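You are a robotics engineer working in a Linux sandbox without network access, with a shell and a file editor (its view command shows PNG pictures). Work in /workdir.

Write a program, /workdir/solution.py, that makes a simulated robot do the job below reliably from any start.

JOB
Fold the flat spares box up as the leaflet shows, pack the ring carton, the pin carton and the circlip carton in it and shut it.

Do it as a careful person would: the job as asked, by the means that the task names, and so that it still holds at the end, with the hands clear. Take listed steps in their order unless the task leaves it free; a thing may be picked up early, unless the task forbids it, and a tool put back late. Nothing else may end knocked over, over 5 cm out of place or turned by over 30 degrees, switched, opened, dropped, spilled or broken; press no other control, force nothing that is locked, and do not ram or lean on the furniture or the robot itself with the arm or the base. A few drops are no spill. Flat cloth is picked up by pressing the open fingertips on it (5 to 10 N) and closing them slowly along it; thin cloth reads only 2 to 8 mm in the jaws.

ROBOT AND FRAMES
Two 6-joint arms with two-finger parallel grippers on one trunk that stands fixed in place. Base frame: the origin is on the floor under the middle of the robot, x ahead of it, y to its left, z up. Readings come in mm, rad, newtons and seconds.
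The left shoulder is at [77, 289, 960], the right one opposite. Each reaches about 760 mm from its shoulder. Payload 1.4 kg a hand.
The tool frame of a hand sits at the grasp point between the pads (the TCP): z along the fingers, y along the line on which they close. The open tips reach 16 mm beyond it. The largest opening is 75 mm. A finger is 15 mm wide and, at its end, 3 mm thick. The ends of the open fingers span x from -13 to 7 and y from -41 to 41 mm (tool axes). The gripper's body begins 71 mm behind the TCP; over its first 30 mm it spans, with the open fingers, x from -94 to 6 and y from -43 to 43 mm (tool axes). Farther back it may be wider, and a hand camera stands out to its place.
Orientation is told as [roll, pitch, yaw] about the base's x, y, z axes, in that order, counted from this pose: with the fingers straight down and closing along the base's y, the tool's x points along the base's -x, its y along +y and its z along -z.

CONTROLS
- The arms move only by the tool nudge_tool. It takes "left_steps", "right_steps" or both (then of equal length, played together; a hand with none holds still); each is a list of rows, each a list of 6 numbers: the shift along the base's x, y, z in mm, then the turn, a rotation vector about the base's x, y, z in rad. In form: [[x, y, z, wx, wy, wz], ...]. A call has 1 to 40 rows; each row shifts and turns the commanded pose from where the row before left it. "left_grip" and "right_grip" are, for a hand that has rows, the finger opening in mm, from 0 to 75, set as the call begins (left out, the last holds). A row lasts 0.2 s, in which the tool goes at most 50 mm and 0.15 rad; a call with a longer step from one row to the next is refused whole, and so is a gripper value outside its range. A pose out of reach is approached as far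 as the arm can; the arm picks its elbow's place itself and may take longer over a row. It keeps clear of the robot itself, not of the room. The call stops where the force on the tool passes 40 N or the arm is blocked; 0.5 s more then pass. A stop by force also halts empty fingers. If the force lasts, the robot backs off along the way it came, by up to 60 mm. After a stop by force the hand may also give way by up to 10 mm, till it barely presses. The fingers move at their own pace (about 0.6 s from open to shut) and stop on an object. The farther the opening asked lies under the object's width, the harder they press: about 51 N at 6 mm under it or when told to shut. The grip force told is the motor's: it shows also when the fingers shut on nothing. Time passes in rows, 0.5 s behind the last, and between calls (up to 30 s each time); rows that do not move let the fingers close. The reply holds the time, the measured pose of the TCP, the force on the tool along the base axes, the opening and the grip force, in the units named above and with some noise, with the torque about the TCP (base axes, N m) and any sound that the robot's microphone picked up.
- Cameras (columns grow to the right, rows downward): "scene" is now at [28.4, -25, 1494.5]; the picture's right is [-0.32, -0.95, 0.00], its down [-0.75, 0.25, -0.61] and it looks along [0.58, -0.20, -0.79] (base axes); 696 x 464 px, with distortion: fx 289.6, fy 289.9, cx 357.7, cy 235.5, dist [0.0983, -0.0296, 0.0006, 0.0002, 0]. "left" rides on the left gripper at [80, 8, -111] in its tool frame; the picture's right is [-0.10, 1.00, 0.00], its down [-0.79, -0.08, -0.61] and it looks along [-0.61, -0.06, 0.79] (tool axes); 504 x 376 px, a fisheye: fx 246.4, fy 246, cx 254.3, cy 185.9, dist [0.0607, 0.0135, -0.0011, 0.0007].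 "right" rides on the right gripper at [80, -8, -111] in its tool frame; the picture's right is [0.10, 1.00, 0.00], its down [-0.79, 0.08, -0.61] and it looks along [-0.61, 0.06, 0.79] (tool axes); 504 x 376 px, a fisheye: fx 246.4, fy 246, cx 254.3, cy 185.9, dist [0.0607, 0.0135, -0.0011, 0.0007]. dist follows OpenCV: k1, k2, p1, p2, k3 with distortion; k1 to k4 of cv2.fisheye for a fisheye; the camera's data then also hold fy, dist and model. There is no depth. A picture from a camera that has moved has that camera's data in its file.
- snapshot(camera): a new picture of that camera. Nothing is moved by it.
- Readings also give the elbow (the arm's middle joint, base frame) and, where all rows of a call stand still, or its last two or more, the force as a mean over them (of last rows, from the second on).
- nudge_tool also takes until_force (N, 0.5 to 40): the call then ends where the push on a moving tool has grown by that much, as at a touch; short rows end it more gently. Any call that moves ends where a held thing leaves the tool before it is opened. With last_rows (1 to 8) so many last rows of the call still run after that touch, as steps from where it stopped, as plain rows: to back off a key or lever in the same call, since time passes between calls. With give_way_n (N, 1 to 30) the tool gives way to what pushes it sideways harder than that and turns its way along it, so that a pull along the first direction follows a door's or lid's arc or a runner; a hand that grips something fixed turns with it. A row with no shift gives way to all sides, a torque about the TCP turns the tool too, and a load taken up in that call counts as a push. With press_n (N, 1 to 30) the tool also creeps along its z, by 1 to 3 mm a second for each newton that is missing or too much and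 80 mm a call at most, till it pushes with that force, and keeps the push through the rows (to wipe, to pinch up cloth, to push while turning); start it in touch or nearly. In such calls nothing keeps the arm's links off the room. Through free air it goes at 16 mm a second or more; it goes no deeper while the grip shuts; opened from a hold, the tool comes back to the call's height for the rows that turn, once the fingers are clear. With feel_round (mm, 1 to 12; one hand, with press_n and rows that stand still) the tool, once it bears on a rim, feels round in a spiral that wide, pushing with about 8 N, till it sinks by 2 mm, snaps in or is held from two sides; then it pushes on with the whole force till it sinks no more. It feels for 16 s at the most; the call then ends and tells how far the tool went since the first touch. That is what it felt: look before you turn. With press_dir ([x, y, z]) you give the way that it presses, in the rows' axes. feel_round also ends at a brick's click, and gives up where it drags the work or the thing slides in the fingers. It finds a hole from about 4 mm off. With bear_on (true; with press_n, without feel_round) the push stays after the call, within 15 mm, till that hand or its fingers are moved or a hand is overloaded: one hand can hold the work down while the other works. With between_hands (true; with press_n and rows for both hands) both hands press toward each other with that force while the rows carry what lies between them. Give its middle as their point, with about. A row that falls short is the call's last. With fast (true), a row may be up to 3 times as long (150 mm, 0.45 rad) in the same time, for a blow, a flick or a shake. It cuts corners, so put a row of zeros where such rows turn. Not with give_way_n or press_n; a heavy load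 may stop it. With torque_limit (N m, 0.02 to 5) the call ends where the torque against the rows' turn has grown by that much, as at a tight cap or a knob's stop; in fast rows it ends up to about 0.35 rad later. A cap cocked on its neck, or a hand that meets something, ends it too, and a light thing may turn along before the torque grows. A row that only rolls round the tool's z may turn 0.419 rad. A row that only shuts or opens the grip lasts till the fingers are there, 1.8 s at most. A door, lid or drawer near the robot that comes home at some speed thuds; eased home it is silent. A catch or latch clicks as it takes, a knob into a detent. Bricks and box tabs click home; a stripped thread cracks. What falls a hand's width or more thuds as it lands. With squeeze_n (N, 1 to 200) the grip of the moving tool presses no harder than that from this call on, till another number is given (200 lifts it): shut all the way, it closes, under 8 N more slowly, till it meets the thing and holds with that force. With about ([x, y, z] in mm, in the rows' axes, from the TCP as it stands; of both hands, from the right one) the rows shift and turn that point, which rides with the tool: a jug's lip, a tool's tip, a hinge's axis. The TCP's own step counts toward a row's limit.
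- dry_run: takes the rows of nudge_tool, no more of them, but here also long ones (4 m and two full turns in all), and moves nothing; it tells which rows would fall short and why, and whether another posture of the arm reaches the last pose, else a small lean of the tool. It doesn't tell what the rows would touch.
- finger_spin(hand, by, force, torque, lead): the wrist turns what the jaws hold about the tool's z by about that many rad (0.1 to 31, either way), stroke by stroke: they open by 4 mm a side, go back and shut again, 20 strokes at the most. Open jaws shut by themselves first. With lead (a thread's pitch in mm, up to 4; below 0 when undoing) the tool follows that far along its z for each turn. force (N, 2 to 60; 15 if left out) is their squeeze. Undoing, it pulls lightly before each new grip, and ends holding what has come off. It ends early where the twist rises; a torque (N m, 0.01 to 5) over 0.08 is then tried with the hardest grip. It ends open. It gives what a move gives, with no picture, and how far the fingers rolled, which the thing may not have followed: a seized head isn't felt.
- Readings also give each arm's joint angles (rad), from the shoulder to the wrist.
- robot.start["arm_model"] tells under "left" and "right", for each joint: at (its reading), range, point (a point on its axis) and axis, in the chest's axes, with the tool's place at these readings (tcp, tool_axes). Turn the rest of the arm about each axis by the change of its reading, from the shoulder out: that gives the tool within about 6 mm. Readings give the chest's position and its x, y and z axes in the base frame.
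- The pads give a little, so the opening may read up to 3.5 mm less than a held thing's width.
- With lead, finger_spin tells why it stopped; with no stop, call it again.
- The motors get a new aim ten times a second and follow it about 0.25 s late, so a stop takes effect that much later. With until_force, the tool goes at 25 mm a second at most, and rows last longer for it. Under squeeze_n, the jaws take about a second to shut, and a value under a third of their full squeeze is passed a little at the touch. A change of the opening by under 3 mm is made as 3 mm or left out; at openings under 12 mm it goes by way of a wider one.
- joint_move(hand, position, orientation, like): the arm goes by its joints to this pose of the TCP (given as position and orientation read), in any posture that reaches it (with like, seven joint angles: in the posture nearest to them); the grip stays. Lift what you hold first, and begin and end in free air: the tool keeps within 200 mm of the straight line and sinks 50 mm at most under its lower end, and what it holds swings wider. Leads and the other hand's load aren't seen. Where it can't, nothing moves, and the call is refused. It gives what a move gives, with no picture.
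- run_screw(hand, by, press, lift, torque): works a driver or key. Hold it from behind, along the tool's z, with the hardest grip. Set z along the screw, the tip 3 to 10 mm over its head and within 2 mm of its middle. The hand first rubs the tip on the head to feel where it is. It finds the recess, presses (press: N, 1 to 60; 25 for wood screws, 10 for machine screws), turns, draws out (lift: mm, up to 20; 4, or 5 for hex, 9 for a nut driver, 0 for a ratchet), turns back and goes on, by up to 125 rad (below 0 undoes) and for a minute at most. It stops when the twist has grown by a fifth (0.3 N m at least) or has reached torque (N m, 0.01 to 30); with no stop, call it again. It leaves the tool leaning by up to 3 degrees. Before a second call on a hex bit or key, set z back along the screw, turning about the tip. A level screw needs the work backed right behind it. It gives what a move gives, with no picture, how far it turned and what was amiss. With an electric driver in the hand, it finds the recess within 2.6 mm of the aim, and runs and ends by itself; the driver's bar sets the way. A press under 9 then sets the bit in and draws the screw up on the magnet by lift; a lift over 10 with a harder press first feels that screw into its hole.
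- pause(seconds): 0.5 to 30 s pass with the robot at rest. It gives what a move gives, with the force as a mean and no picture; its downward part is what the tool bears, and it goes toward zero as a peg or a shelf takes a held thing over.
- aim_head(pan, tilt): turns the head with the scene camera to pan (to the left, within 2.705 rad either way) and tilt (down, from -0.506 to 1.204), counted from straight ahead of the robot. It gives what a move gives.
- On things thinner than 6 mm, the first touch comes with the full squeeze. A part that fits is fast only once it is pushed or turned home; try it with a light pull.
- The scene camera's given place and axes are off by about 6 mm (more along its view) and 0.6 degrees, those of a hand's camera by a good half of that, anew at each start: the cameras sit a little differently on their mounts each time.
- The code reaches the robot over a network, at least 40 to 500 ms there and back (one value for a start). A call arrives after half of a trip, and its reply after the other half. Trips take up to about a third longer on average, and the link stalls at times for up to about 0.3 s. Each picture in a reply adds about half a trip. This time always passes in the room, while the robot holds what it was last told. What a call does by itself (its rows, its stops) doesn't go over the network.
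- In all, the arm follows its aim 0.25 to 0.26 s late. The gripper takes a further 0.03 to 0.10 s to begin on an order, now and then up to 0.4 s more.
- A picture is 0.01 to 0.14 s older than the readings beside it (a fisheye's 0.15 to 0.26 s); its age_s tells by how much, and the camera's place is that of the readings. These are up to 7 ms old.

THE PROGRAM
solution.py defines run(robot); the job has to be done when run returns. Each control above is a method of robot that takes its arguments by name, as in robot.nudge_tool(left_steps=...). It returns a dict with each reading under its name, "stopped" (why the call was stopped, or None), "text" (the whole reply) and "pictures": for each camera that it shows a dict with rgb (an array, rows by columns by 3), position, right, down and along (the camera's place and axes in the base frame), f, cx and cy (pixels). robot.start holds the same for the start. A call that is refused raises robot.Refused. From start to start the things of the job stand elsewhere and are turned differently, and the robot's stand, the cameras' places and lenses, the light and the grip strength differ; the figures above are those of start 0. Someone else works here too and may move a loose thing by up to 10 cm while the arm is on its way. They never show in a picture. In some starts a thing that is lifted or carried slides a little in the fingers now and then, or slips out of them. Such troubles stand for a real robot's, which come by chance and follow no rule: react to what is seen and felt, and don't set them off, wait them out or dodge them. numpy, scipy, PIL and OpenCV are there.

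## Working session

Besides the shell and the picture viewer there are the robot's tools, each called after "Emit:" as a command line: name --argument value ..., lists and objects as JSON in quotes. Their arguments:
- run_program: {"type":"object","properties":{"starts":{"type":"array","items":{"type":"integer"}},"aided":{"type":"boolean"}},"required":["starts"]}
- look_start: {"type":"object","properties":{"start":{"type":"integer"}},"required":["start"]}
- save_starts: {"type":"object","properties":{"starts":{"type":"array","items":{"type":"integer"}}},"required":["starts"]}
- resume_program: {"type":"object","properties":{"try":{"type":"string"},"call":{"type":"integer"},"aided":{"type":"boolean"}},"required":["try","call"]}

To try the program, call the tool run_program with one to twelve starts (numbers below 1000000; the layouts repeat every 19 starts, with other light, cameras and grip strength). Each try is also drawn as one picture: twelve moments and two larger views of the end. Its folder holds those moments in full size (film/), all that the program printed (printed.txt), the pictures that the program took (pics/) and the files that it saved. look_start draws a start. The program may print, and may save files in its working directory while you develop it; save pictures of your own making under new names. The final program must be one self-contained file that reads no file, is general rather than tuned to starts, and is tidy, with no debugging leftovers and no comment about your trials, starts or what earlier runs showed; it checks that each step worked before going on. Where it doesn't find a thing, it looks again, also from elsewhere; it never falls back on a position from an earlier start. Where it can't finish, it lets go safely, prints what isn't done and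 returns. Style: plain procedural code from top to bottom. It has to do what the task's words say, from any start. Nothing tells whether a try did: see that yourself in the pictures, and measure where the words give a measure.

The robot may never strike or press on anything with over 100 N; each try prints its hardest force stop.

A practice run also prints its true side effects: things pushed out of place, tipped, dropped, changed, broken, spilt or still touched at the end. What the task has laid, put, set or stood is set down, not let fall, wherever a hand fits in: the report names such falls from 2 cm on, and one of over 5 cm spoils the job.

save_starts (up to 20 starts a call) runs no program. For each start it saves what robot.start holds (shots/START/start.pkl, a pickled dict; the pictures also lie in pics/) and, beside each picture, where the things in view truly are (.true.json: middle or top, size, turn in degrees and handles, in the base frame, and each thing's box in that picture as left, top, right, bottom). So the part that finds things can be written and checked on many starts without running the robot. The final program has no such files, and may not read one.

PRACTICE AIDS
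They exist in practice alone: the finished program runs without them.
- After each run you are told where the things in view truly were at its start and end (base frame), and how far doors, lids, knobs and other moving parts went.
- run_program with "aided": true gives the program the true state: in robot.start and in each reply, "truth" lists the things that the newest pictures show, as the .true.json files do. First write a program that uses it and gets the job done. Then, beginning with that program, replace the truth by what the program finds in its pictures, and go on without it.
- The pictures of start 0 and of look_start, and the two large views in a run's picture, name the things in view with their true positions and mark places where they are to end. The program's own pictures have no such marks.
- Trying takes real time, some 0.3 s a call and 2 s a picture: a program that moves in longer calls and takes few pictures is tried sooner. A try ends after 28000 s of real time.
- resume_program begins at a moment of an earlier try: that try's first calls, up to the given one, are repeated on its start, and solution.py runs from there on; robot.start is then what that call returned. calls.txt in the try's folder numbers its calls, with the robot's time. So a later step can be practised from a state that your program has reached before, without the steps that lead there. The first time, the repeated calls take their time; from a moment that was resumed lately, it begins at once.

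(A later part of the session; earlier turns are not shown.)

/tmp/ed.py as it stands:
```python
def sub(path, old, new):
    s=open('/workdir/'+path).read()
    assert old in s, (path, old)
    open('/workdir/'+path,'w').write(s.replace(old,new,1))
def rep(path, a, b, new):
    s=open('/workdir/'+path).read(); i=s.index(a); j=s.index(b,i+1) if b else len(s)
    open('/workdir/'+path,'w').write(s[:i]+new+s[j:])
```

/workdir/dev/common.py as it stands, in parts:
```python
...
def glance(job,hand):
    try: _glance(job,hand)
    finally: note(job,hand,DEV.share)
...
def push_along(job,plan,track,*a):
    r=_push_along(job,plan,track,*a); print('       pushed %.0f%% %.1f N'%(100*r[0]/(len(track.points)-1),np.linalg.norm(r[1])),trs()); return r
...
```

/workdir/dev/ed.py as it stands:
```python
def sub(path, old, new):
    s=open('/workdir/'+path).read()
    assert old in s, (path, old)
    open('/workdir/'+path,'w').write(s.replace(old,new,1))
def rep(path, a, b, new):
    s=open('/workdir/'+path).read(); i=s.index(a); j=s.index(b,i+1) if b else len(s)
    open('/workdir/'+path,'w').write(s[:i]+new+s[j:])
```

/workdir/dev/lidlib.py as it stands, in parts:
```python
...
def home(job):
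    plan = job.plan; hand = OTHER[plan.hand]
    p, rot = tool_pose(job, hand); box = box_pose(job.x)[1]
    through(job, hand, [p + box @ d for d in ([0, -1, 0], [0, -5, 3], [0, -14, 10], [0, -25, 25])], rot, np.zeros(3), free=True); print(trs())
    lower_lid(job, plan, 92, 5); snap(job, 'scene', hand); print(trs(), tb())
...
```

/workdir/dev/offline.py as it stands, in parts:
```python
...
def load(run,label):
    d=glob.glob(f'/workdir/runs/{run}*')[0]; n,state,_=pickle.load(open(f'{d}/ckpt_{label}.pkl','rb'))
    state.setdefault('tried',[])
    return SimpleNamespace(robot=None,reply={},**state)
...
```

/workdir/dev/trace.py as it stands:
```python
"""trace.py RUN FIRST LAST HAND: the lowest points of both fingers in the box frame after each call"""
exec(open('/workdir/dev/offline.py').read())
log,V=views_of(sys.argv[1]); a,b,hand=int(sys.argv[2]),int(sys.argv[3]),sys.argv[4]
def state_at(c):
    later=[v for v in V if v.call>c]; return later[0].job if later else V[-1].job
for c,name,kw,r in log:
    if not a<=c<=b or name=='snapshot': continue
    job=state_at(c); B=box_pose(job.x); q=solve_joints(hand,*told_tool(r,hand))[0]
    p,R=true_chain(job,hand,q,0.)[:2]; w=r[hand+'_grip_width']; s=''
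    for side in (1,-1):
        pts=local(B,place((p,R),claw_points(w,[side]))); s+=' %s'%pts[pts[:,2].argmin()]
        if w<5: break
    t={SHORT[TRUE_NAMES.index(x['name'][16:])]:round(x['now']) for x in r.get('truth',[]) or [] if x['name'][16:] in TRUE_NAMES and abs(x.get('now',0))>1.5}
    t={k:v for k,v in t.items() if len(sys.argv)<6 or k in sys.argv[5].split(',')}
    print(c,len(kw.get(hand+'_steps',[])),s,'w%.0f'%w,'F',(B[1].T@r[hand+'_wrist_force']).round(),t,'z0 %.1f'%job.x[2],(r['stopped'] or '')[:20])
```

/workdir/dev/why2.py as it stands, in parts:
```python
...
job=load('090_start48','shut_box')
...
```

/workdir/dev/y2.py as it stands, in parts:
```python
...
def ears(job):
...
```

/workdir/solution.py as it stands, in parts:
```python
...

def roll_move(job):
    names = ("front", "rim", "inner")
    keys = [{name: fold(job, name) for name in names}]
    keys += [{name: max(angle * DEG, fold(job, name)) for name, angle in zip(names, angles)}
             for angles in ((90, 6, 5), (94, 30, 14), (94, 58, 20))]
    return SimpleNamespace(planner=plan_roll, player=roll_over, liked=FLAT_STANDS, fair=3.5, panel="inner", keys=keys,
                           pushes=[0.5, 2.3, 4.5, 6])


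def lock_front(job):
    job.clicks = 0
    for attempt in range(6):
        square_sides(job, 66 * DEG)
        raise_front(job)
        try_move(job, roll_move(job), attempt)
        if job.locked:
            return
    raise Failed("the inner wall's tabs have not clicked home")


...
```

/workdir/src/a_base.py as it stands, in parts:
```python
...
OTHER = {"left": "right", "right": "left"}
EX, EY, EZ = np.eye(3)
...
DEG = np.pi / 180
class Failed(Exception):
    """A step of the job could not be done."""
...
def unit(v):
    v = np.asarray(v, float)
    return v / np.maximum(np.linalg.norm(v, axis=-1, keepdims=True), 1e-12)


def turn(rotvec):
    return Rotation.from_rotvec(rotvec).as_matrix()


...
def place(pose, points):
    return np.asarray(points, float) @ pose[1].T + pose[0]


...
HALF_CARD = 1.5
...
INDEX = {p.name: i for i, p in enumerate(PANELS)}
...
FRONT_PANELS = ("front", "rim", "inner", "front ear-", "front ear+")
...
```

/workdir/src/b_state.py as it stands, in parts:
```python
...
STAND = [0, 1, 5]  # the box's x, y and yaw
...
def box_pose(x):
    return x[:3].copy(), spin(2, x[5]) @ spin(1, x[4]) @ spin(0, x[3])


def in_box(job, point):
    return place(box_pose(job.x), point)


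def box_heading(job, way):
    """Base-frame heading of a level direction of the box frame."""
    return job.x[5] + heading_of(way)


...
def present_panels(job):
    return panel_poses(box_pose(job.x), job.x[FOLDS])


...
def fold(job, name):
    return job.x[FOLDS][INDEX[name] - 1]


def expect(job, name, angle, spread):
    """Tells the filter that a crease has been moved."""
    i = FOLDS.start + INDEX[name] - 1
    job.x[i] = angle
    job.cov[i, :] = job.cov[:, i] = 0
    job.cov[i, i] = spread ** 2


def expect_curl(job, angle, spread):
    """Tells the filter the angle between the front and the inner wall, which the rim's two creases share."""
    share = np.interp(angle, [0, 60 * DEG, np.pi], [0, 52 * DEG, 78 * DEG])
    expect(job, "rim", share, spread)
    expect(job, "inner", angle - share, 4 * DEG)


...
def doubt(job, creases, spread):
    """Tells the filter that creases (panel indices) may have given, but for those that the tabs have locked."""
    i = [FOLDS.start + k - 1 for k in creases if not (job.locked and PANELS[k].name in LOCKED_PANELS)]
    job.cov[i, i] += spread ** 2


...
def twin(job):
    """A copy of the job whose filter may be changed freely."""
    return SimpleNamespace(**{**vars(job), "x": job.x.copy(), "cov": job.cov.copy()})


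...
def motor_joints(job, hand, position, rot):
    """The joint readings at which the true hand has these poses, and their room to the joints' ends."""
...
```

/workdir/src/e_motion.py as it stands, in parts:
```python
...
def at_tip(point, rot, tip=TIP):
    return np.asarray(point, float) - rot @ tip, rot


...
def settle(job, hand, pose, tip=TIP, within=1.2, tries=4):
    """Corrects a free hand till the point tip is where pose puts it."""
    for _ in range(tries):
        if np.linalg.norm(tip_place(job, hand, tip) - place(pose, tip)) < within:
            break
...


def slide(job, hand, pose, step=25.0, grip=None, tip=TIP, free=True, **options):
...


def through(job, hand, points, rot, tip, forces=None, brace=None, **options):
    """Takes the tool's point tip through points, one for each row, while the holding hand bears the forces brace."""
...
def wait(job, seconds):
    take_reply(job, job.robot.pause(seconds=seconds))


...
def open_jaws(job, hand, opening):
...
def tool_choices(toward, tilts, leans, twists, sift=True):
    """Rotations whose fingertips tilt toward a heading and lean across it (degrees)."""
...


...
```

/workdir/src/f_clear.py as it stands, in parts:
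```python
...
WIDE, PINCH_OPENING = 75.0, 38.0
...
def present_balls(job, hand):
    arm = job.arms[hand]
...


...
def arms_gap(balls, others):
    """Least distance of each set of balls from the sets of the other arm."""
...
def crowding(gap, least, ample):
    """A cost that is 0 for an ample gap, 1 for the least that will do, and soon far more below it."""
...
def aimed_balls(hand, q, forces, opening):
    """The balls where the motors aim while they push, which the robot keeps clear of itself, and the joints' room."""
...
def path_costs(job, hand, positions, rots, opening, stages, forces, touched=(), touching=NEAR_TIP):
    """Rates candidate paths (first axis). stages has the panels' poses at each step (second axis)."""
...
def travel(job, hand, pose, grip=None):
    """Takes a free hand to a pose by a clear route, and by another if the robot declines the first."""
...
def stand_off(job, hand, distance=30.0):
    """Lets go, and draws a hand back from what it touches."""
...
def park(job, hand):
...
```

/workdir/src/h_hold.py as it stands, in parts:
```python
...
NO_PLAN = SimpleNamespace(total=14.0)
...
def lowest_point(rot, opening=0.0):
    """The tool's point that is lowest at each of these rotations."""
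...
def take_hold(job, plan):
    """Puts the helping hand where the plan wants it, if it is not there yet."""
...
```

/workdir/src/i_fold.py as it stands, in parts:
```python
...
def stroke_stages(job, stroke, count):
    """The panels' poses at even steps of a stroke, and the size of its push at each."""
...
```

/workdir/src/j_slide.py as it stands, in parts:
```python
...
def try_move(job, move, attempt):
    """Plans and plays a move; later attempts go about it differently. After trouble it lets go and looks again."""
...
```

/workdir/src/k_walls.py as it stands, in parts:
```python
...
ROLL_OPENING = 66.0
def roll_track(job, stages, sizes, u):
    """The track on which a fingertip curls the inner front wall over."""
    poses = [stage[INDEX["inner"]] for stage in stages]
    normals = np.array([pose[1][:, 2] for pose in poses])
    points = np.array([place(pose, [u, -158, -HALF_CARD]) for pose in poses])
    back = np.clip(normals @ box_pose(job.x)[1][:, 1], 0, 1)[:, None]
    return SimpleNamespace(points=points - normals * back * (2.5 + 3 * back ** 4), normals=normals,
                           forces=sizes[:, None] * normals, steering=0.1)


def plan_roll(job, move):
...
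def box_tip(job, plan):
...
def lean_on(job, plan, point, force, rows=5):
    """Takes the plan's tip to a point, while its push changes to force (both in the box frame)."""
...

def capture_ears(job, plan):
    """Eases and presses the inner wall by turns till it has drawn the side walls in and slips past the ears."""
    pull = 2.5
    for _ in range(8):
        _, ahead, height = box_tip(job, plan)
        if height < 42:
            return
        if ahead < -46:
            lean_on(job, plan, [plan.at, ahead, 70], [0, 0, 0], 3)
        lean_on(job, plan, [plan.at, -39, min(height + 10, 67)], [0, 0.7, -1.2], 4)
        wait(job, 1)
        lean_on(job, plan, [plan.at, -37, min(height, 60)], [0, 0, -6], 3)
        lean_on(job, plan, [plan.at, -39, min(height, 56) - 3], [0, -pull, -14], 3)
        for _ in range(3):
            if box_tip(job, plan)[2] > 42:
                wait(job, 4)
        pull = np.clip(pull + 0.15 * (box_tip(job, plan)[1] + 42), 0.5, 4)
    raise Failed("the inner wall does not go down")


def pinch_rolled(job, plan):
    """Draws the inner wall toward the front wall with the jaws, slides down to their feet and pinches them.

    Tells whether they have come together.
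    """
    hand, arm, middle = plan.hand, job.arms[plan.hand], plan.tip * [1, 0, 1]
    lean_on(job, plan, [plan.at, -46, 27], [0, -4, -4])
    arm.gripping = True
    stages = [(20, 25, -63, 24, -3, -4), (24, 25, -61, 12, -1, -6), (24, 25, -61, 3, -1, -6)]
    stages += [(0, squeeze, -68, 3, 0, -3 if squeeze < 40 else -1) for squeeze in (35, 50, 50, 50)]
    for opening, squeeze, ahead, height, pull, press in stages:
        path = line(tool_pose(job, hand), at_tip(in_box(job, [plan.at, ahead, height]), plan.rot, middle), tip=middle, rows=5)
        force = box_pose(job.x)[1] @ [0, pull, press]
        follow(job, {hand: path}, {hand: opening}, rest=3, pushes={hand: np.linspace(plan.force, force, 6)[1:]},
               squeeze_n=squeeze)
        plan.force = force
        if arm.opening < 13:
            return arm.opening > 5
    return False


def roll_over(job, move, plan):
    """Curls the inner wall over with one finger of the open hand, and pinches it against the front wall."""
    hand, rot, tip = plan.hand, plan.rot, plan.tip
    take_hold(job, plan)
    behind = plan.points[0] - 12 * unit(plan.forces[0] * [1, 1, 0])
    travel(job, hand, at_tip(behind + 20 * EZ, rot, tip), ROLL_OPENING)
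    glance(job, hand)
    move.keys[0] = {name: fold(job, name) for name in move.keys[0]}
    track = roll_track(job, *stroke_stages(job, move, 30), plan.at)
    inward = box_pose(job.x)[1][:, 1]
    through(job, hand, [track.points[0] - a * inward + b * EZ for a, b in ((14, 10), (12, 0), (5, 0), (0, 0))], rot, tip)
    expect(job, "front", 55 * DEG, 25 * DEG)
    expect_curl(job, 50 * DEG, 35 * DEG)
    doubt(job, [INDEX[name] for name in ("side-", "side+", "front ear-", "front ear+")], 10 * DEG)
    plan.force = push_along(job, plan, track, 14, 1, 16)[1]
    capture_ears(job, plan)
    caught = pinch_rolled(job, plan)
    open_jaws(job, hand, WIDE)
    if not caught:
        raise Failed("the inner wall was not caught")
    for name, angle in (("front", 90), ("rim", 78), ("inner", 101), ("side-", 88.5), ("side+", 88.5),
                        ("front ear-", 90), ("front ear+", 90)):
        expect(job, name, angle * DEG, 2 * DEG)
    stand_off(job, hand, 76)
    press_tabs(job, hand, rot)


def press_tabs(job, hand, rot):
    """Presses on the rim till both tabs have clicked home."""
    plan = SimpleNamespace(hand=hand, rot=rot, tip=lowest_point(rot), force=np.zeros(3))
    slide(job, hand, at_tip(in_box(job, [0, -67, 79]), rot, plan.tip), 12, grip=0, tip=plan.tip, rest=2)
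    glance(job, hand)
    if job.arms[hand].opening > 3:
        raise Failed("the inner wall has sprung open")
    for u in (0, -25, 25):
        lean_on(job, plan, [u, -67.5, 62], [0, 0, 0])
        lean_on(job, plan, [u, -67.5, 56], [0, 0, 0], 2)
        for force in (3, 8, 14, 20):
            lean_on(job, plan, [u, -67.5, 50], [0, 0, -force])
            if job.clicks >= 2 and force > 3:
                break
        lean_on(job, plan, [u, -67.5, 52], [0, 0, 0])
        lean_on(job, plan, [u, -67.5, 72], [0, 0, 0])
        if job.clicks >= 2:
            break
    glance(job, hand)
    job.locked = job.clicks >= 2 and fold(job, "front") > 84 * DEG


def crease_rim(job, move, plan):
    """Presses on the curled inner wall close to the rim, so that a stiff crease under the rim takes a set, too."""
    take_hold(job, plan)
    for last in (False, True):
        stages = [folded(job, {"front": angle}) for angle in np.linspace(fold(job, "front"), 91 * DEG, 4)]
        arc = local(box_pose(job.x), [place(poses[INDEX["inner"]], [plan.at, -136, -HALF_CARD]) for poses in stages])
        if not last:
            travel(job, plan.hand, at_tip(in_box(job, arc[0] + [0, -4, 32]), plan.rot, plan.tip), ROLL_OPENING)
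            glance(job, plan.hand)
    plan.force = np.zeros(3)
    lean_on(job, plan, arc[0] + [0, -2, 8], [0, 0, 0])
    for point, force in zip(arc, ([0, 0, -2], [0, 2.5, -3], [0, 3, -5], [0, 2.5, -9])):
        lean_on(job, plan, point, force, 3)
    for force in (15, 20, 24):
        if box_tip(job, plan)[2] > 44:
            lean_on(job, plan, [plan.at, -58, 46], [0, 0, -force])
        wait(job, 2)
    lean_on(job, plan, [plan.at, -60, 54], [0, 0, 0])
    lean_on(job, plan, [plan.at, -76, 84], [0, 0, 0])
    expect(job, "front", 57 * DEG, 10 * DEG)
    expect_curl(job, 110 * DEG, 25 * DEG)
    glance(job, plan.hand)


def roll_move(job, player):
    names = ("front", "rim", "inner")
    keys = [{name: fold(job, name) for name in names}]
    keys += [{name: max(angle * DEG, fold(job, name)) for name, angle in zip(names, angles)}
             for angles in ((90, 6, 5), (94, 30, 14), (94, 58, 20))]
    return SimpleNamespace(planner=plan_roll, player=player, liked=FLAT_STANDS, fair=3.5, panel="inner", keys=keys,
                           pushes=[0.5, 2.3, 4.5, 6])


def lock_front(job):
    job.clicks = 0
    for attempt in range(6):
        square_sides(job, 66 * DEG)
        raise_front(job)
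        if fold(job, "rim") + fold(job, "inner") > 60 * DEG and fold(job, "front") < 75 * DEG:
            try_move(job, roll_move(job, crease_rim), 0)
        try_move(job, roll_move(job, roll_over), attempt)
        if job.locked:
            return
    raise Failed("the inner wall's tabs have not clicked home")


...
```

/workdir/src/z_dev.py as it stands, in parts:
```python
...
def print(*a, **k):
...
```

```bash
cd /workdir; cat dev/offline.py; cat > /tmp/e3.py <<'EOF'
exec(open('/workdir/dev/ed.py').read())
rep('src/k_walls.py','def crease_rim','def roll_move','')
sub('src/k_walls.py','''        if fold(job, "rim") + fold(job, "inner") > 60 * DEG and fold(job, "front") < 75 * DEG:
            try_move(job, roll_move(job, crease_rim), 0)
        try_move(job, roll_move(job, roll_over), attempt)
''','''        try_move(job, roll_move(job), attempt)
''')
sub('src/k_walls.py','def roll_move(job, player):','def roll_move(job):')
sub('src/k_walls.py','player=player, liked','player=roll_over, liked')
rep('src/k_walls.py','def roll_over','def roll_move','''def plan_press(job, hand):
    """A way to press on the rim beside the other hand, which pinches the wall."""
    best, other = NO_PLAN, job.arms[OTHER[hand]]
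    rots = tool_choices(box_heading(job, EY), np.arange(-36, 37, 12), np.arange(-48, 49, 12), [60, 90, 120, 240, 270, 300])
    tips, stages = lowest_point(rots), [present_panels(job)] * 2
    beside = np.array([present_balls(job, OTHER[hand]), aimed_balls(OTHER[hand], other.aim, np.zeros(3), other.opening)[0]])
    for u in (-78, -52, 52, 78):
        positions = in_box(job, [[u, -67.5, 72], [u, -67.5, 51]]) - np.einsum("nij,nj->ni", rots, tips)[:, None]
        rated = path_costs(job, hand, positions, np.repeat(rots[:, None], 2, 1), 0, stages, np.outer([0, -26], EZ), FRONT_PANELS)
        gaps = np.minimum(arms_gap(rated.balls, beside), arms_gap(rated.aimed, beside) + 6).min(1, initial=99)
        totals = rated.costs + crowding(gaps, 20, 45) + 2 * (1 + rots[rated.keep, 2, 2]) + 0.005 * abs(u)
        if totals.min(initial=99) < best.total:
            pick = rated.keep[totals.argmin()]
            best = SimpleNamespace(hand=hand, total=totals.min(), at=u, rot=rots[pick], tip=tips[pick], force=np.zeros(3))
    return best


def press_rim(job, plan, u, forces):
    """Presses on the rim, harder and harder, till both tabs have clicked home."""
    lean_on(job, plan, [u, -67.5, 62], [0, 0, 0])
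    lean_on(job, plan, [u, -67.5, 56], [0, 0, 0], 2)
    for force in forces:
        lean_on(job, plan, [u, -67.5, 50], [0, 0, -force])
        if force > 20:
            wait(job, 3)
        if job.clicks >= 2 and force > forces[0]:
            break
    lean_on(job, plan, [u, -67.5, 52], [0, 0, 0])
    lean_on(job, plan, [u, -67.5, 72], [0, 0, 0])


def press_beside(job, hand):
    """While the other hand keeps the rolled wall pinched, presses its tabs home with this one, if there is room."""
    plan = plan_press(job, hand)
    if plan is not NO_PLAN:
        stand_off(job, hand)
        travel(job, hand, at_tip(in_box(job, [plan.at, -67.5, 72]), plan.rot, plan.tip), 0)
        glance(job, hand)
        settle(job, hand, at_tip(in_box(job, [plan.at, -67.5, 66]), plan.rot, plan.tip), plan.tip)
        press_rim(job, plan, plan.at, (3, 10, 17, 23, 27, 30))
        park(job, hand)


def press_after(job, plan):
    """Lets go of the rolled wall, and presses on its rim with the same hand till the tabs are home."""
    hand = plan.hand
    open_jaws(job, hand, WIDE)
    stand_off(job, hand, 76)
    plan = SimpleNamespace(hand=hand, rot=plan.rot, tip=lowest_point(plan.rot), force=np.zeros(3))
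    slide(job, hand, at_tip(in_box(job, [0, -67, 79]), plan.rot, plan.tip), 12, grip=0, tip=plan.tip, rest=2)
    glance(job, hand)
    if job.arms[hand].opening > 3:
        raise Failed("the inner wall has sprung open")
    for u in (0, -25, 25):
        if job.clicks < 2:
            press_rim(job, plan, u, (3, 8, 14, 20))
    glance(job, hand)


def roll_over(job, move, plan):
    """Curls the inner wall over with one finger of the open hand, pinches it against the front wall and locks it."""
    hand, rot, tip = plan.hand, plan.rot, plan.tip
    take_hold(job, plan)
    behind = plan.points[0] - 12 * unit(plan.forces[0] * [1, 1, 0])
    travel(job, hand, at_tip(behind + 20 * EZ, rot, tip), ROLL_OPENING)
    glance(job, hand)
    move.keys[0] = {name: fold(job, name) for name in move.keys[0]}
    track = roll_track(job, *stroke_stages(job, move, 30), plan.at)
    inward = box_pose(job.x)[1][:, 1]
    through(job, hand, [track.points[0] - a * inward + b * EZ for a, b in ((14, 10), (12, 0), (5, 0), (0, 0))], rot, tip)
    expect(job, "front", 55 * DEG, 25 * DEG)
    expect_curl(job, 50 * DEG, 35 * DEG)
    doubt(job, [INDEX[name] for name in ("side-", "side+", "front ear-", "front ear+")], 10 * DEG)
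    plan.force = push_along(job, plan, track, 14, 1, 16)[1]
    capture_ears(job, plan)
    if not pinch_rolled(job, plan):
        open_jaws(job, hand, WIDE)
        raise Failed("the inner wall was not caught")
    for name, angle in (("front", 90), ("rim", 78), ("inner", 101), ("side-", 88.5), ("side+", 88.5),
                        ("front ear-", 90), ("front ear+", 90)):
        expect(job, name, angle * DEG, 2 * DEG)
    if move.springy:
        press_beside(job, OTHER[hand])
    press_after(job, plan)
    job.locked = job.clicks >= 2 and fold(job, "front") > 84 * DEG


''')
sub('src/k_walls.py','''                           pushes=[0.5, 2.3, 4.5, 6])''','''                           pushes=[0.5, 2.3, 4.5, 6], springy=fold(job, "rim") + fold(job, "inner") > 50 * DEG)''')
EOF
python3 /tmp/e3.py; ./build.py all; cat > dev/pressmap.py <<'EOF'
exec(open('/workdir/dev/offline.py').read())
import glob
for d in sorted(glob.glob('/workdir/runs/09[57]_*')):
    run=d.split('/')[-1]
    try: job=load(run,'lock_front')
    except Exception as e: print(run,e); continue
    out=[]
    for var in (0,0.5,1.0):
        job.variety=var; j=twin(job); j.arms=copy.deepcopy(job.arms)
        plan=plan_roll(j,roll_move(j))
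        if plan is NO_PLAN: out.append('none'); continue
        for name, angle in (("front", 90), ("rim", 78), ("inner", 101), ("side-", 88.5), ("side+", 88.5),("front ear-", 90), ("front ear+", 90)): expect(j, name, angle * DEG, 2 * DEG)
        a=j.arms[plan.hand]; a.q=motor_joints(j,plan.hand,*at_tip(in_box(j,[plan.at,-68,3]),plan.rot,plan.tip*[1,0,1]))[0]; a.aim=a.q.copy(); a.opening=9
        j.variety=0
        p=plan_press(j,OTHER[plan.hand])
        out.append('%s u%d %.1f'%(plan.hand[0],plan.at,p.total)+('' if p is NO_PLAN else ' at %d z %s'%(p.at,(box_pose(j.x)[1].T@p.rot[:,2]*100).round())))
    print(run,(job.x[STAND]/[1,1,DEG]).round(),' | '.join(out))
EOF
python3 dev/pressmap.py
```

```text
"""loads the built solution without running it; make(start) gives a job at the true layout"""
import sys,pickle,json,glob,os
os.chdir('/tmp'); src=open('/workdir/solution.py').read(); exec(compile(src,'solution.py','exec')); print=_print
def make(s):
    st=pickle.load(open(f'/workdir/shots/{s}/start.pkl','rb')); job=new_job(SimpleNamespace(start=st))
    T={}
    for f in glob.glob(f'/workdir/shots/{s}/**/*.true.json',recursive=True):
        for t in json.load(open(f))['things']: T[t['name']]=t
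    b=T['flat spares box']; job.x[[0,1,5]]=*b['centre'][:2],b['yaw']*DEG
    view=_new_view(job,'scene',st['pictures']['scene']); find_leaflet(job,view)
    job.table=(np.array([-500.,-1000]),10.,np.ones((200,200),np.float32))
    job.cartons={k[:-7]:(np.array(t['centre']),spin(2,t['yaw']*DEG)) for k,t in T.items() if 'carton' in k}
    for h in HANDS: job.arms[h].q=solve_joints(h,*park_pose(h))[0]
    return job
def load(run,label):
    d=glob.glob(f'/workdir/runs/{run}*')[0]; n,state,_=pickle.load(open(f'{d}/ckpt_{label}.pkl','rb'))
    state.setdefault('tried',[])
    return SimpleNamespace(robot=None,reply={},**state)
def views_of(run):
    d=glob.glob(f'/workdir/runs/{run}*')[0]; log,views=pickle.load(open(d+'/log.pkl','rb')); out=[]
    for c,name,pic,buf,state,truth in views:
        out.append(SimpleNamespace(call=c,name=name,pic=dict(pic,rgb=cv2.imdecode(buf,1)),job=SimpleNamespace(robot=None,reply={},**state),truth=truth))
    return log,out
095_start38 [450. 164. -22.] r u0 14.0 | r u0 14.0 | r u-12 14.0
095_start40 [409. 120.  -9.] r u0 14.0 | r u0 14.0 | r u0 14.0
095_start42 [389.  84.  -1.] r u0 14.0 | r u0 14.0 | r u0 14.0
095_start44 [421.  43.   1.] r u12 14.0 | r u0 14.0 | r u0 14.0
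095_start48 [348.  86.  14.] r u0 14.0 | r u0 14.0 | r u0 14.0
095_start49 [408. 128.  15.] r u0 14.0 | r u0 14.0 | r u-12 14.0
095_start50 [408.  40. -31.] r u0 14.0 | r u0 14.0 | r u0 14.0
095_start53 [393. 208.   8.] r u0 14.0 | r u0 14.0 | r u0 14.0
095_start54 [377. 187.  -8.] r u0 14.0 | r u0 14.0 | r u0 14.0
095_start56 [367. 131.  22.] r u0 14.0 | r u0 14.0 | r u12 14.0
097_start58 [445. 132. -31.] r u12 14.0 | r u12 14.0 | r u0 14.0
097_start60 [450. 171.  14.] r u-12 14.0 | r u-12 14.0 | r u0 14.0
097_start62 [423.  54. 139.] l u12 14.0 | l u12 14.0 | l u0 14.0
097_start64 [449. 155.  -6.] r u0 14.0 | r u0 14.0 | r u0 14.0
097_start65 [379.  56.  14.] r u-12 14.0 | r u0 14.0 | r u0 14.0
097_start66 [391.  85.  -8.] r u0 14.0 | r u-12 14.0 | r u-12 14.0
097_start67 [364.  87.  15.] r u0 14.0 | r u-12 14.0 | r u0 14.0
097_start70 [416.  63. -31.] r u0 14.0 | r u12 14.0 | r u0 14.0
097_start71 [347.  41.  15.] r u12 14.0 | r u12 14.0 | r u0 14.0
097_start74 [393.  98.  -1.] r u0 14.0 | r u12 14.0 | r u0 14.0
```

```bash
cd /workdir; cat > dev/pressmap2.py <<'EOF'
exec(open('/workdir/dev/offline.py').read())
for run in ('097_start71','095_start44','095_start54','097_start70'):
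    job=load(run,'lock_front'); j=job
    plan=plan_roll(j,roll_move(j))
    for name, angle in (("front", 90), ("rim", 78), ("inner", 101), ("side-", 88.5), ("side+", 88.5),("front ear-", 90), ("front ear+", 90)): expect(j, name, angle * DEG, 2 * DEG)
    B=box_pose(j.x)[1]
    for at,lean in ((0,0),(35,0),(60,0),(35,15),(60,15),(35,30),(60,30)):
      rot=turn(B[:,1]*lean*DEG)@plan.rot
      a=j.arms[plan.hand]; a.q,room=motor_joints(j,plan.hand,*at_tip(in_box(j,[at,-68,3]),rot,lowest_point(rot)*[1,0,1])); a.aim=a.q.copy(); a.opening=9
      hand=OTHER[plan.hand]; beside=present_balls(j,plan.hand)
      rots = tool_choices(box_heading(job, EY), np.arange(-36, 37, 12), np.arange(-48, 49, 12), np.arange(0,360,30)); tips=lowest_point(rots); s=''
      for u in (-78,-52,-25,52,78):
        positions = in_box(job, [[u, -67.5, 72], [u, -67.5, 51]]) - np.einsum("nij,nj->ni", rots, tips)[:, None]
        rated = path_costs(job, hand, positions, np.repeat(rots[:, None], 2, 1), 0, [present_panels(job)] * 2, np.outer([0, -26], EZ), FRONT_PANELS)
        g=arms_gap(rated.balls,beside).min(1,initial=99) if len(rated.keep) else np.zeros(0); ok=rated.costs<3
        s+=' | %d: n%d gap %.0f'%(u,ok.sum(),g[ok].max(initial=-99))
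      print(run,at,lean,'x',(B.T@rot[:,0]).round(1),'room %.2f'%room,s)
EOF
python3 dev/pressmap2.py
```

```text
097_start71 0 0 x [-1.  0. -0.] room 0.70  | -78: n57 gap -27 | -52: n66 gap -48 | -25: n64 gap -45 | 52: n23 gap -38 | 78: n8 gap -28
097_start71 35 0 x [-1.  0. -0.] room 0.51  | -78: n57 gap -35 | -52: n66 gap -37 | -25: n64 gap -48 | 52: n23 gap -52 | 78: n8 gap -48
097_start71 60 0 x [-1.  0. -0.] room 0.28  | -78: n57 gap -34 | -52: n66 gap -34 | -25: n64 gap -39 | 52: n23 gap -55 | 78: n8 gap -64
097_start71 35 15 x [-1.   0.   0.3] room -0.30  | -78: n57 gap -46 | -52: n66 gap -43 | -25: n64 gap -50 | 52: n23 gap -55 | 78: n8 gap -57
097_start71 60 15 x [-1.   0.   0.3] room -0.86  | -78: n57 gap -42 | -52: n66 gap -41 | -25: n64 gap -47 | 52: n23 gap -51 | 78: n8 gap -54
097_start71 35 30 x [-0.9  0.   0.5] room -1.64  | -78: n57 gap -43 | -52: n66 gap -47 | -25: n64 gap -42 | 52: n23 gap -50 | 78: n8 gap -50
097_start71 60 30 x [-0.9  0.   0.5] room -2.27  | -78: n57 gap -44 | -52: n66 gap -45 | -25: n64 gap -38 | 52: n23 gap -48 | 78: n8 gap -46
095_start44 0 0 x [-1.  -0.  -0.1] room 0.61  | -78: n65 gap -38 | -52: n51 gap -47 | -25: n34 gap -53 | 52: n0 gap -99 | 78: n0 gap -99
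095_start44 35 0 x [-1.  -0.  -0.1] room 0.32  | -78: n65 gap -35 | -52: n51 gap -40 | -25: n34 gap -47 | 52: n0 gap -99 | 78: n0 gap -99
095_start44 60 0 x [-1.  -0.  -0.1] room 0.12  | -78: n65 gap -32 | -52: n51 gap -43 | -25: n34 gap -46 | 52: n0 gap -99 | 78: n0 gap -99
095_start44 35 15 x [-1.  -0.   0.1] room -0.44  | -78: n65 gap -47 | -52: n51 gap -51 | -25: n34 gap -52 | 52: n0 gap -99 | 78: n0 gap -99
095_start44 60 15 x [-1.  -0.   0.1] room -0.96  | -78: n65 gap -47 | -52: n51 gap -48 | -25: n34 gap -51 | 52: n0 gap -99 | 78: n0 gap -99
095_start44 35 30 x [-0.9 -0.   0.4] room -1.77  | -78: n65 gap -44 | -52: n51 gap -46 | -25: n34 gap -50 | 52: n0 gap -99 | 78: n0 gap -99
095_start44 60 30 x [-0.9 -0.   0.4] room -2.36  | -78: n65 gap -34 | -52: n51 gap -43 | -25: n34 gap -45 | 52: n0 gap -99 | 78: n0 gap -99
095_start54 0 0 x [-0.9 -0.  -0.4] room 0.34  | -78: n138 gap -10 | -52: n157 gap -22 | -25: n174 gap -23 | 52: n105 gap -4 | 78: n73 gap 5
095_start54 35 0 x [-0.9 -0.  -0.4] room 0.20  | -78: n138 gap -18 | -52: n157 gap -8 | -25: n174 gap -15 | 52: n105 gap -20 | 78: n73 gap -14
095_start54 60 0 x [-0.9 -0.  -0.4] room 0.09  | -78: n138 gap -25 | -52: n157 gap -17 | -25: n174 gap -5 | 52: n105 gap -26 | 78: n73 gap -23
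095_start54 35 15 x [-1.  -0.  -0.1] room -0.45  | -78: n138 gap -6 | -52: n157 gap 2 | -25: n174 gap 2 | 52: n105 gap -36 | 78: n73 gap -27
095_start54 60 15 x [-1.  -0.  -0.1] room -0.78  | -78: n138 gap 5 | -52: n157 gap 2 | -25: n174 gap 11 | 52: n105 gap -24 | 78: n73 gap -28
095_start54 35 30 x [-1.  -0.   0.1] room -1.21  | -78: n138 gap 21 | -52: n157 gap 23 | -25: n174 gap 16 | 52: n105 gap -30 | 78: n73 gap -32
095_start54 60 30 x [-1.  -0.   0.1] room -1.60  | -78: n138 gap 33 | -52: n157 gap 31 | -25: n174 gap 26 | 52: n105 gap -17 | 78: n73 gap -33
097_start70 0 0 x [-1.  0. -0.] room 0.58  | -78: n119 gap -3 | -52: n111 gap -5 | -25: n92 gap -19 | 52: n11 gap -40 | 78: n0 gap -99
097_start70 35 0 x [-1.  0. -0.] room 0.53  | -78: n119 gap -2 | -52: n111 gap -6 | -25: n92 gap -15 | 52: n11 gap -51 | 78: n0 gap -99
097_start70 60 0 x [-1.  0. -0.] room 0.44  | -78: n119 gap 6 | -52: n111 gap -7 | -25: n92 gap -14 | 52: n11 gap -43 | 78: n0 gap -99
097_start70 35 15 x [-1.   0.   0.3] room 0.25  | -78: n119 gap 11 | -52: n111 gap -5 | -25: n92 gap -13 | 52: n11 gap -42 | 78: n0 gap -99
097_start70 60 15 x [-1.   0.   0.3] room 0.12  | -78: n119 gap 24 | -52: n111 gap 0 | -25: n92 gap -13 | 52: n11 gap -37 | 78: n0 gap -99
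097_start70 35 30 x [-0.9  0.   0.5] room -0.28  | -78: n119 gap 39 | -52: n111 gap 13 | -25: n92 gap -4 | 52: n11 gap -37 | 78: n0 gap -99
097_start70 60 30 x [-0.9  0.   0.5] room -0.65  | -78: n119 gap 59 | -52: n111 gap 33 | -25: n92 gap 13 | 52: n11 gap -23 | 78: n0 gap -99
```

```bash
cd /workdir; cat > /tmp/e4.py <<'EOF'
exec(open('/workdir/dev/ed.py').read())
rep('src/k_walls.py','def plan_press','def roll_over','''def press_tabs(job, hand, rot):
    """Presses on the rim till both tabs have clicked home."""
    plan = SimpleNamespace(hand=hand, rot=rot, tip=lowest_point(rot), force=np.zeros(3))
    slide(job, hand, at_tip(in_box(job, [0, -67, 79]), rot, plan.tip), 12, grip=0, tip=plan.tip, rest=2)
    glance(job, hand)
    if job.arms[hand].opening > 3:
        raise Failed("the inner wall has sprung open")
    for u in (0, -25, 25):
        lean_on(job, plan, [u, -67.5, 62], [0, 0, 0])
        lean_on(job, plan, [u, -67.5, 56], [0, 0, 0], 2)
        for force in (3, 8, 14, 20):
            lean_on(job, plan, [u, -67.5, 50], [0, 0, -force])
            if job.clicks >= 2 and force > 3:
                break
        lean_on(job, plan, [u, -67.5, 52], [0, 0, 0])
        lean_on(job, plan, [u, -67.5, 72], [0, 0, 0])
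        if job.clicks >= 2:
            break
    glance(job, hand)
    job.locked = job.clicks >= 2 and fold(job, "front") > 84 * DEG


''')
sub('src/k_walls.py','''    if not pinch_rolled(job, plan):
        open_jaws(job, hand, WIDE)
        raise Failed''','''    caught = pinch_rolled(job, plan)
    open_jaws(job, hand, WIDE)
    if not caught:
        raise Failed''')
sub('src/k_walls.py','''    if move.springy:
        press_beside(job, OTHER[hand])
    press_after(job, plan)
    job.locked = job.clicks >= 2 and fold(job, "front") > 84 * DEG
''','''    stand_off(job, hand, 76)
    press_tabs(job, hand, rot)
''')
sub('src/k_walls.py','''pushes=[0.5, 2.3, 4.5, 6], springy=fold(job, "rim") + fold(job, "inner") > 50 * DEG)''','''pushes=[0.5, 2.6, 5.9, 7.8])''')
sub('src/k_walls.py','[u, -158, -HALF_CARD]','[u, -149, -HALF_CARD]')
rep('src/k_walls.py','def capture_ears','def pinch_rolled','''def capture_ears(job, plan):
    """Eases and presses the inner wall by turns till it has drawn the side walls in and slips past the ears.

    The finger bears near the rim, which makes the crease under the rim give before the one beyond it.
    """
    pull = 2.0
    for _ in range(8):
        _, ahead, height = box_tip(job, plan)
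        if height < 43:
            return
        if ahead < -53:
            lean_on(job, plan, [plan.at, ahead, 68], [0, 0, 0], 3)
        lean_on(job, plan, [plan.at, -46, min(height + 8, 64)], [0, 0.9, -1.6], 4)
        wait(job, 1)
        lean_on(job, plan, [plan.at, -44, min(height, 58)], [0, 0, -8], 3)
        lean_on(job, plan, [plan.at, -46, min(height, 55) - 3], [0, -pull, -18], 3)
        for _ in range(3):
            if box_tip(job, plan)[2] > 43:
                wait(job, 4)
        pull = np.clip(pull + 0.15 * (box_tip(job, plan)[1] + 48), 0.5, 4)
    raise Failed("the inner wall does not go down")


''')
sub('src/k_walls.py','''    lean_on(job, plan, [plan.at, -46, 27], [0, -4, -4])
''','''    lean_on(job, plan, [plan.at, -47, 27], [0, -3, -6])
''')
EOF
python3 /tmp/e4.py; ./build.py roll 097_start71 lock_front
```

```text
resume 097_start71 call 300
```

Emit:
resume_program --try "097_start71" --call 300 --aided true

```text
start 71: the program ran to its end; ended at 832 s after 98 calls; force stops 0; side effects: none; picture: runs/100_start71/film.png
truly, at the start (base frame, mm): flat spares box middle [301.0, 43.0, 741.0], turned 7.0 degrees; ring carton middle [238.0, -277.0, 749.0], turned -94.0 degrees; flat spares box inside top [301.0, 45.0, 743.0], turned 7.0 degrees; pin carton middle [200.0, -173.0, 750.0], turned 138.0 degrees; circlip carton middle [333.0, -280.0, 749.0], turned -172.0 degrees; flat spares box front wall middle [312.0, -52.0, 741.0], turned to -0.0 degrees (shut 90.0, open 0.0); flat spares box left side middle [181.0, 29.0, 741.0], turned to 0.0 degrees (shut 90.0, open 0.0); flat spares box wall top middle [315.0, -79.0, 741.0], turned to -0.0 degrees (shut 90.0, open 0.0); flat spares box back wall middle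 [290.0, 138.0, 741.0], turned to -0.0 degrees (shut 90.0, open 0.0); flat spares box left front ear middle [192.0, -68.0, 741.0], turned to -0.0 degrees (shut 90.0, open 0.0); flat spares box inner wall middle [318.0, -106.0, 741.0], turned to -0.0 degrees (shut 90.0, open 0.0); flat spares box left back ear middle [170.0, 124.0, 741.0], turned to 0.0 degrees (shut 90.0, open 0.0); flat spares box right side middle [421.0, 57.0, 741.0], turned to 0.0 degrees (shut 90.0, open 0.0); flat spares box right front ear middle [432.0, -40.0, 741.0], turned to -0.0 degrees (shut 90.0, open 0.0); flat spares box right back ear middle [410.0, 151.0, 741.0], turned to 0.0 degrees (shut 90.0, open 0.0); flat spares box lid middle [280.0, 228.0, 741.0], turned to -0.0 degrees (shut 90.0, open 0.0)
truly, at the end (base frame, mm): flat spares box middle [348.0, 42.0, 742.0], turned 14.0 degrees; ring carton middle [238.0, -277.0, 749.0], turned -94.0 degrees; flat spares box inside top [347.0, 43.0, 743.0], turned 14.0 degrees; pin carton middle [200.0, -173.0, 750.0], turned 138.0 degrees; circlip carton middle [333.0, -280.0, 749.0], turned -172.0 degrees; flat spares box lid flap middle [282.0, 306.0, 741.0], turned to 0.0 degrees (shut 90.0, open 0.0); flat spares box lid middle [303.0, 222.0, 742.0], turned to -0.0 degrees (shut 90.0, open 0.0); flat spares box right lid wing middle [409.0, 252.0, 742.0], turned to 0.1 degrees (shut 90.0, open 0.0); flat spares box left lid wing middle [195.0, 199.0, 742.0], turned to 0.1 degrees (shut 90.0, open 0.0); flat spares box right back ear middle [398.0, 130.0, 766.0], turned to 79.1 degrees (shut 90.0, open 0.0); flat spares box back wall middle [324.0, 135.0, 742.0], turned to -0.0 degrees (shut 90.0, open 0.0); flat spares box left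 back ear middle [261.0, 96.0, 766.0], turned to 78.3 degrees (shut 90.0, open 0.0); flat spares box right side middle [442.0, 65.0, 766.0], turned to 88.7 degrees (shut 90.0, open 0.0); leaflet middle [611.0, 130.0, 873.0], turned -87.0 degrees; flat spares box left front ear middle [298.0, -41.0, 766.0], turned to 89.6 degrees (shut 90.0, open 0.0); flat spares box wall top middle [364.0, -25.0, 790.0], turned to 80.6 degrees (shut 90.0, open 0.0)
truly, parts that move: flat spares box front wall turns from 90 (shut) to 0 (open) degrees: -0 at the start, -0 to 98.8 on the way, 89.5 at the end; flat spares box left side turns from 90 (shut) to 0 (open) degrees: 0 at the start, 0 to 90.5 on the way, 88.7 at the end; flat spares box wall top turns from 90 (shut) to 0 (open) degrees: -0 at the start, -0 to 97.9 on the way, 80.6 at the end; flat spares box back wall turns from 90 (shut) to 0 (open) degrees: -0 at the start, -0 to -0 on the way, -0 at the end; flat spares box left front ear turns from 90 (shut) to 0 (open) degrees: -0 at the start, -0 to 126.3 on the way, 89.6 at the end; flat spares box inner wall turns from 90 (shut) to 0 (open) degrees: -0 at the start, -0 to 107.3 on the way, 98.4 at the end; flat spares box left back ear turns from 90 (shut) to 0 (open) degrees: 0 at the start, 0 to 78.3 on the way, 78.3 at the end; flat spares box right side turns from 90 (shut) to 0 (open) degrees: 0 at the start, 0 to 90.5 on the way, 88.7 at the end
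```

```bash
cd /workdir; R=$(ls runs | tail -1); grep -v '^$' runs/$R/out.txt | cut -c1-150 | grep -v lean | head -20; python3 dev/trace.py $R 311 355 right fr,rim,in,fe- | cut -c1-150 | sed 's/z0.*//'
```

```text
--- lock_front at call 300, clock 638
 300 >> roll inner: r 0.0/1.6 at 0 z [   0.   -0. -100.] hold [ 0. 40.] [-19. -57. -80.] var 0.0 1s
 305 r 71/83 box 350 41 y14 (-4 +0 +1) s- 75 fe- 77 be- 78 s+ 74/78 fe+ 76/73 be+ 79 fr 33 rim 5/11 in 11/1
       pushed 100% 6.2 N  fr 28
 322 !! the inner wall was not caught 
 330 A 209/210 box 348 42 y14 (-2 +0 +0) in 10/2
 330 >> lift inner: r 0.3/1.7 at [  15. -171.] z [  0.  10. -99.] hold [ 0. 40.] [-18. -57. -80.] var 0.0 1s
 336 r 63/65 85/106 112/115 box 348 42 y14 (-2 +1 +0) s- 75/88MISS fr 15 in 10/2
       pushed 99% 2.8 N  fe- 84 fe+ 83 fr 73 rim 10 in 16
 352 r 40/84 99/110 101/105 box 348 41 y14 (-2 +1 +0) s- 73/88MISS fe- 77/81 fe+ 76 fr 39 rim 5 in 12/2
 352 >> roll inner: r 0.1/1.4 at 12 z [   0.   -0. -100.] hold [ 0. 40.] [0. 0. 0.] var 0.5 1s
 356 r 60/87 96/105 126/127 box 348 41 y14 (-1 +1 +1) s- 73/88MISS in 12/3
       pushed 93% 10.6 N  fe- 126 fe+ 127 fr 99 rim 41 in 26
 387 r 66/74 box 349 41 y14 (-2 +1 +0) rim 78 in 101
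   [390] heard: click, click
 394 r 66/71 box 349 41 y14 (-2 +2 +1)
--- end at call 394, clock 818
311 4  [  1.8 -49.6  73.3] [   2.  -118.1   72. ] w66 F [-9. -5.  0.] {'in': 10, 'rim': 3, 'fr': 28, 'fe-': 77} 
312 4  [  0.1 -29.9  48.8] [  0.3 -98.3  46.8] w66 F [-5. -4.  1.] {'fr': 28, 'rim': 3, 'in': 10, 'fe-': 77} 
313 4  [  2.5 -42.   57.1] [   2.6 -110.5   55.6] w66 F [ 8.  5. -1.] {'fr': 28, 'rim': 3, 'in': 10, 'fe-': 77} 
314 0  [  1.3 -42.8  56.4] [   1.7 -111.3   54.9] w66 F [ 8.  5. -1.] {'fr': 28, 'rim': 3, 'in': 10, 'fe-': 77} 
315 3  [ -3.2 -42.4  41.4] [  -3.1 -110.9   42.1] w66 F [4. 1. 1.] {'fr': 28, 'rim': 3, 'in': 10, 'fe-': 77} 
316 3  [  3.9 -54.6  26.3] [   4.1 -123.    29.7] w66 F [-1. -0.  1.] {'fr': 26, 'rim': 3, 'in': 10, 'fe-': 77} 
317 5  [ -2.  -61.5   6.4] [  -1.8 -129.9   10.8] w66 F [-7. -3.  1.] {'fr': 7, 'rim': 3, 'in': 10, 'fe-': 77} 
318 8  [ -0.9 -64.6  17.5] [ -0.9 -92.9  19.6] w26 F [-4. -2. -2.] {'fr': 15, 'rim': 3, 'in': 10, 'fe-': 77} 
319 8  [  2.4 -64.    0.1] [  2.4 -91.5   2.2] w25 F [-2. -4.  6.] {'fr': 6, 'rim': 3, 'in': 10, 'fe-': 77} 
320 8  [  2.5 -64.1   0.8] [  2.5 -91.5   2.7] w25 F [8. 1. 3.] {'fr': 5, 'rim': 3, 'in': 10, 'fe-': 77} 
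321 8  [  3.4 -71.9   2.4] w0 F [8. 3. 0.] {'fr': 9, 'rim': 3, 'in': 10, 'fe-': 77} 
322 3  [ -5.5 -16.8   6.9] [ -4.  -93.8   2.9] w75 F [ 2.  3. -1.] {'fr': 4, 'rim': 3, 'fe-': 77, 'in': 10} 
323 6  [ -6.8 -21.3  78.4] [ -5.3 -98.3  74.3] w75 F [-1.  0. -3.] {'fr': 14, 'fe-': 77, 'rim': 3, 'in': 10} 
324 0  [ -7.5 -21.8  79.8] [ -6.1 -98.8  75.8] w75 F [-1. -0. -3.] {'fr': 15, 'fe-': 77, 'rim': 3, 'in': 10} 
325 17  [-122.  -364.8  277.9] [-162.8 -430.2  278.4] w75 F [ 5. -1.  3.] {'fe-': 77, 'fr': 15} 
326 0  [-123.8 -364.6  276.7] [-164.5 -430.1  277.4] w75 F [ 3. -2.  3.] {'in': 10, 'rim': 3, 'fe-': 77} 
327 0  [-123.9 -364.6  276.7] [-164.6 -430.1  277.4] w75 F [ 4. -1.  4.] {'in': 10, 'rim': 3, 'fe-': 77} 
331 0  [-123.9 -365.9  275.7] [-164.4 -431.5  276.4] w75 F [ 3. -1.  2.] {'fe-': 77, 'fr': 15, 'rim': 3} 
332 0  [-124.1 -365.9  275.6] [-164.6 -431.5  276.3] w75 F [ 3. -1.  1.] {'fr': 15, 'fe-': 77, 'rim': 3} 
333 17  [ 24.  -93.9  56.3] [  24.2 -170.5   47.9] w75 F [-9. -3.  1.] {'in': 10, 'rim': 3, 'fr': 15, 'fe-': 77} 
337 4  [ 22.8 -96.2  23.8] [  23.  -172.8   15.7] w75 F [-2. -2.  2.] {'in': 10, 'rim': 3, 'fr': 15, 'fe-': 77} 
338 8  [ 23.5 -88.5  26.1] [  22.9 -165.5   18. ] w75 F [-5. -4.  2.] {'in': 10, 'rim': 4, 'fr': 16, 'fe-': 77} 
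339 4  [ 13.3 -77.1  46.6] [  12.7 -154.    37.8] w75 F [-1. -3. -2.] {'in': 12, 'rim': 6, 'fr': 27, 'fe-': 77} 
340 4  [ 14.5 -63.9  59.5] [  14.3 -140.7   49.9] w75 F [-1. -2. -3.] {'in': 13, 'rim': 6, 'fr': 37, 'fe-': 77} 
341 4  [ 14.3 -52.   71.4] [  14.2 -128.8   61.8] w75 F [-1. -2. -5.] {'in': 13, 'rim': 7, 'fr': 46, 'fe-': 77} 
342 4  [ 24.4 -41.5  77.3] [  24.1 -118.4   68.4] w75 F [-10.  -6.  -0.] {'in': 14, 'rim': 8, 'fr': 52, 'fe-': 77} 
343 4  [ 23.7 -30.9  81.2] [  23.7 -107.9   73.4] w75 F [-10.  -6.  -1.] {'in': 15, 'rim': 8, 'fr': 58, 'fe-': 78} 
344 4  [ 24.1 -23.   86.6] [  24.1 -100.    79.5] w75 F [-10.  -7.   0.] {'in': 16, 'rim': 9, 'fr': 63, 'fe-': 80} 
345 4  [ 23.1 -11.3  88.9] [ 23.1 -88.3  81.7] w75 F [-10.  -8.   1.] {'in': 16, 'rim': 10, 'fr': 70, 'fe-': 83} 
346 4  [23.4 -9.3 89.8] [ 23.5 -86.3  82.1] w75 F [-10.  -7.   0.] {'in': 16, 'rim': 10, 'fr': 71, 'fe-': 83} 
347 4  [23.2 -7.6 90.5] [ 23.3 -84.5  82.4] w75 F [-5. -5.  0.] {'in': 16, 'rim': 10, 'fr': 73, 'fe-': 84} 
348 0  [23.3 -7.2 90.5] [ 23.2 -84.1  82.4] w75 F [-5. -6.  1.] {'in': 16, 'rim': 10, 'fr': 73, 'fe-': 84} 
349 6  [ 18.  -68.4 111.4] [  17.8 -145.1  102.9] w75 F [-0.  1. -4.] {'in': 12, 'rim': 5, 'fr': 39, 'fe-': 77} 
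353 4  [   4.4 -146.3   73. ] [   4.  -214.6   72.9] w66 F [ 8.  2. -1.] {'in': 12, 'rim': 5, 'fr': 39, 'fe-': 77} 
```

```bash
cd /workdir; cat > /tmp/e5.py <<'EOF'
exec(open('/workdir/dev/ed.py').read())
rep('src/k_walls.py','''    behind = plan.points[0] - 12''','''    expect(job, "front", 55''','''    for last in (False, True):
        move.keys[0] = {name: fold(job, name) for name in move.keys[0]}
        track, inward = roll_track(job, *stroke_stages(job, move, 30), plan.at), box_pose(job.x)[1][:, 1]
        overhang = (track.points[0] - place(present_panels(job)[INDEX["inner"]], [plan.at, -170.6, 0])) @ inward
        behind = track.points[0] - (14 + max(overhang, 0)) * inward
        if not last:
            travel(job, hand, at_tip(behind + 26 * EZ, rot, tip), ROLL_OPENING)
            glance(job, hand)
    through(job, hand, [behind + 16 * EZ, behind + 7 * EZ, *np.linspace(behind, track.points[0], 4)], rot, tip)
''')
EOF
python3 /tmp/e5.py; sed -n '/^def roll_over/,/^def roll_move/p' src/k_walls.py; ./build.py roll 097_start71 lock_front
```

```text
def roll_over(job, move, plan):
    """Curls the inner wall over with one finger of the open hand, pinches it against the front wall and locks it."""
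    hand, rot, tip = plan.hand, plan.rot, plan.tip
    take_hold(job, plan)
    for last in (False, True):
        move.keys[0] = {name: fold(job, name) for name in move.keys[0]}
        track, inward = roll_track(job, *stroke_stages(job, move, 30), plan.at), box_pose(job.x)[1][:, 1]
        overhang = (track.points[0] - place(present_panels(job)[INDEX["inner"]], [plan.at, -170.6, 0])) @ inward
        behind = track.points[0] - (14 + max(overhang, 0)) * inward
        if not last:
            travel(job, hand, at_tip(behind + 26 * EZ, rot, tip), ROLL_OPENING)
            glance(job, hand)
    through(job, hand, [behind + 16 * EZ, behind + 7 * EZ, *np.linspace(behind, track.points[0], 4)], rot, tip)
    expect(job, "front", 55 * DEG, 25 * DEG)
    expect_curl(job, 50 * DEG, 35 * DEG)
    doubt(job, [INDEX[name] for name in ("side-", "side+", "front ear-", "front ear+")], 10 * DEG)
    plan.force = push_along(job, plan, track, 14, 1, 16)[1]
    capture_ears(job, plan)
    caught = pinch_rolled(job, plan)
    open_jaws(job, hand, WIDE)
    if not caught:
        raise Failed("the inner wall was not caught")
    for name, angle in (("front", 90), ("rim", 78), ("inner", 101), ("side-", 88.5), ("side+", 88.5),
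                        ("front ear-", 90), ("front ear+", 90)):
        expect(job, name, angle * DEG, 2 * DEG)
    stand_off(job, hand, 76)
    press_tabs(job, hand, rot)


def roll_move(job):
resume 097_start71 call 300
```

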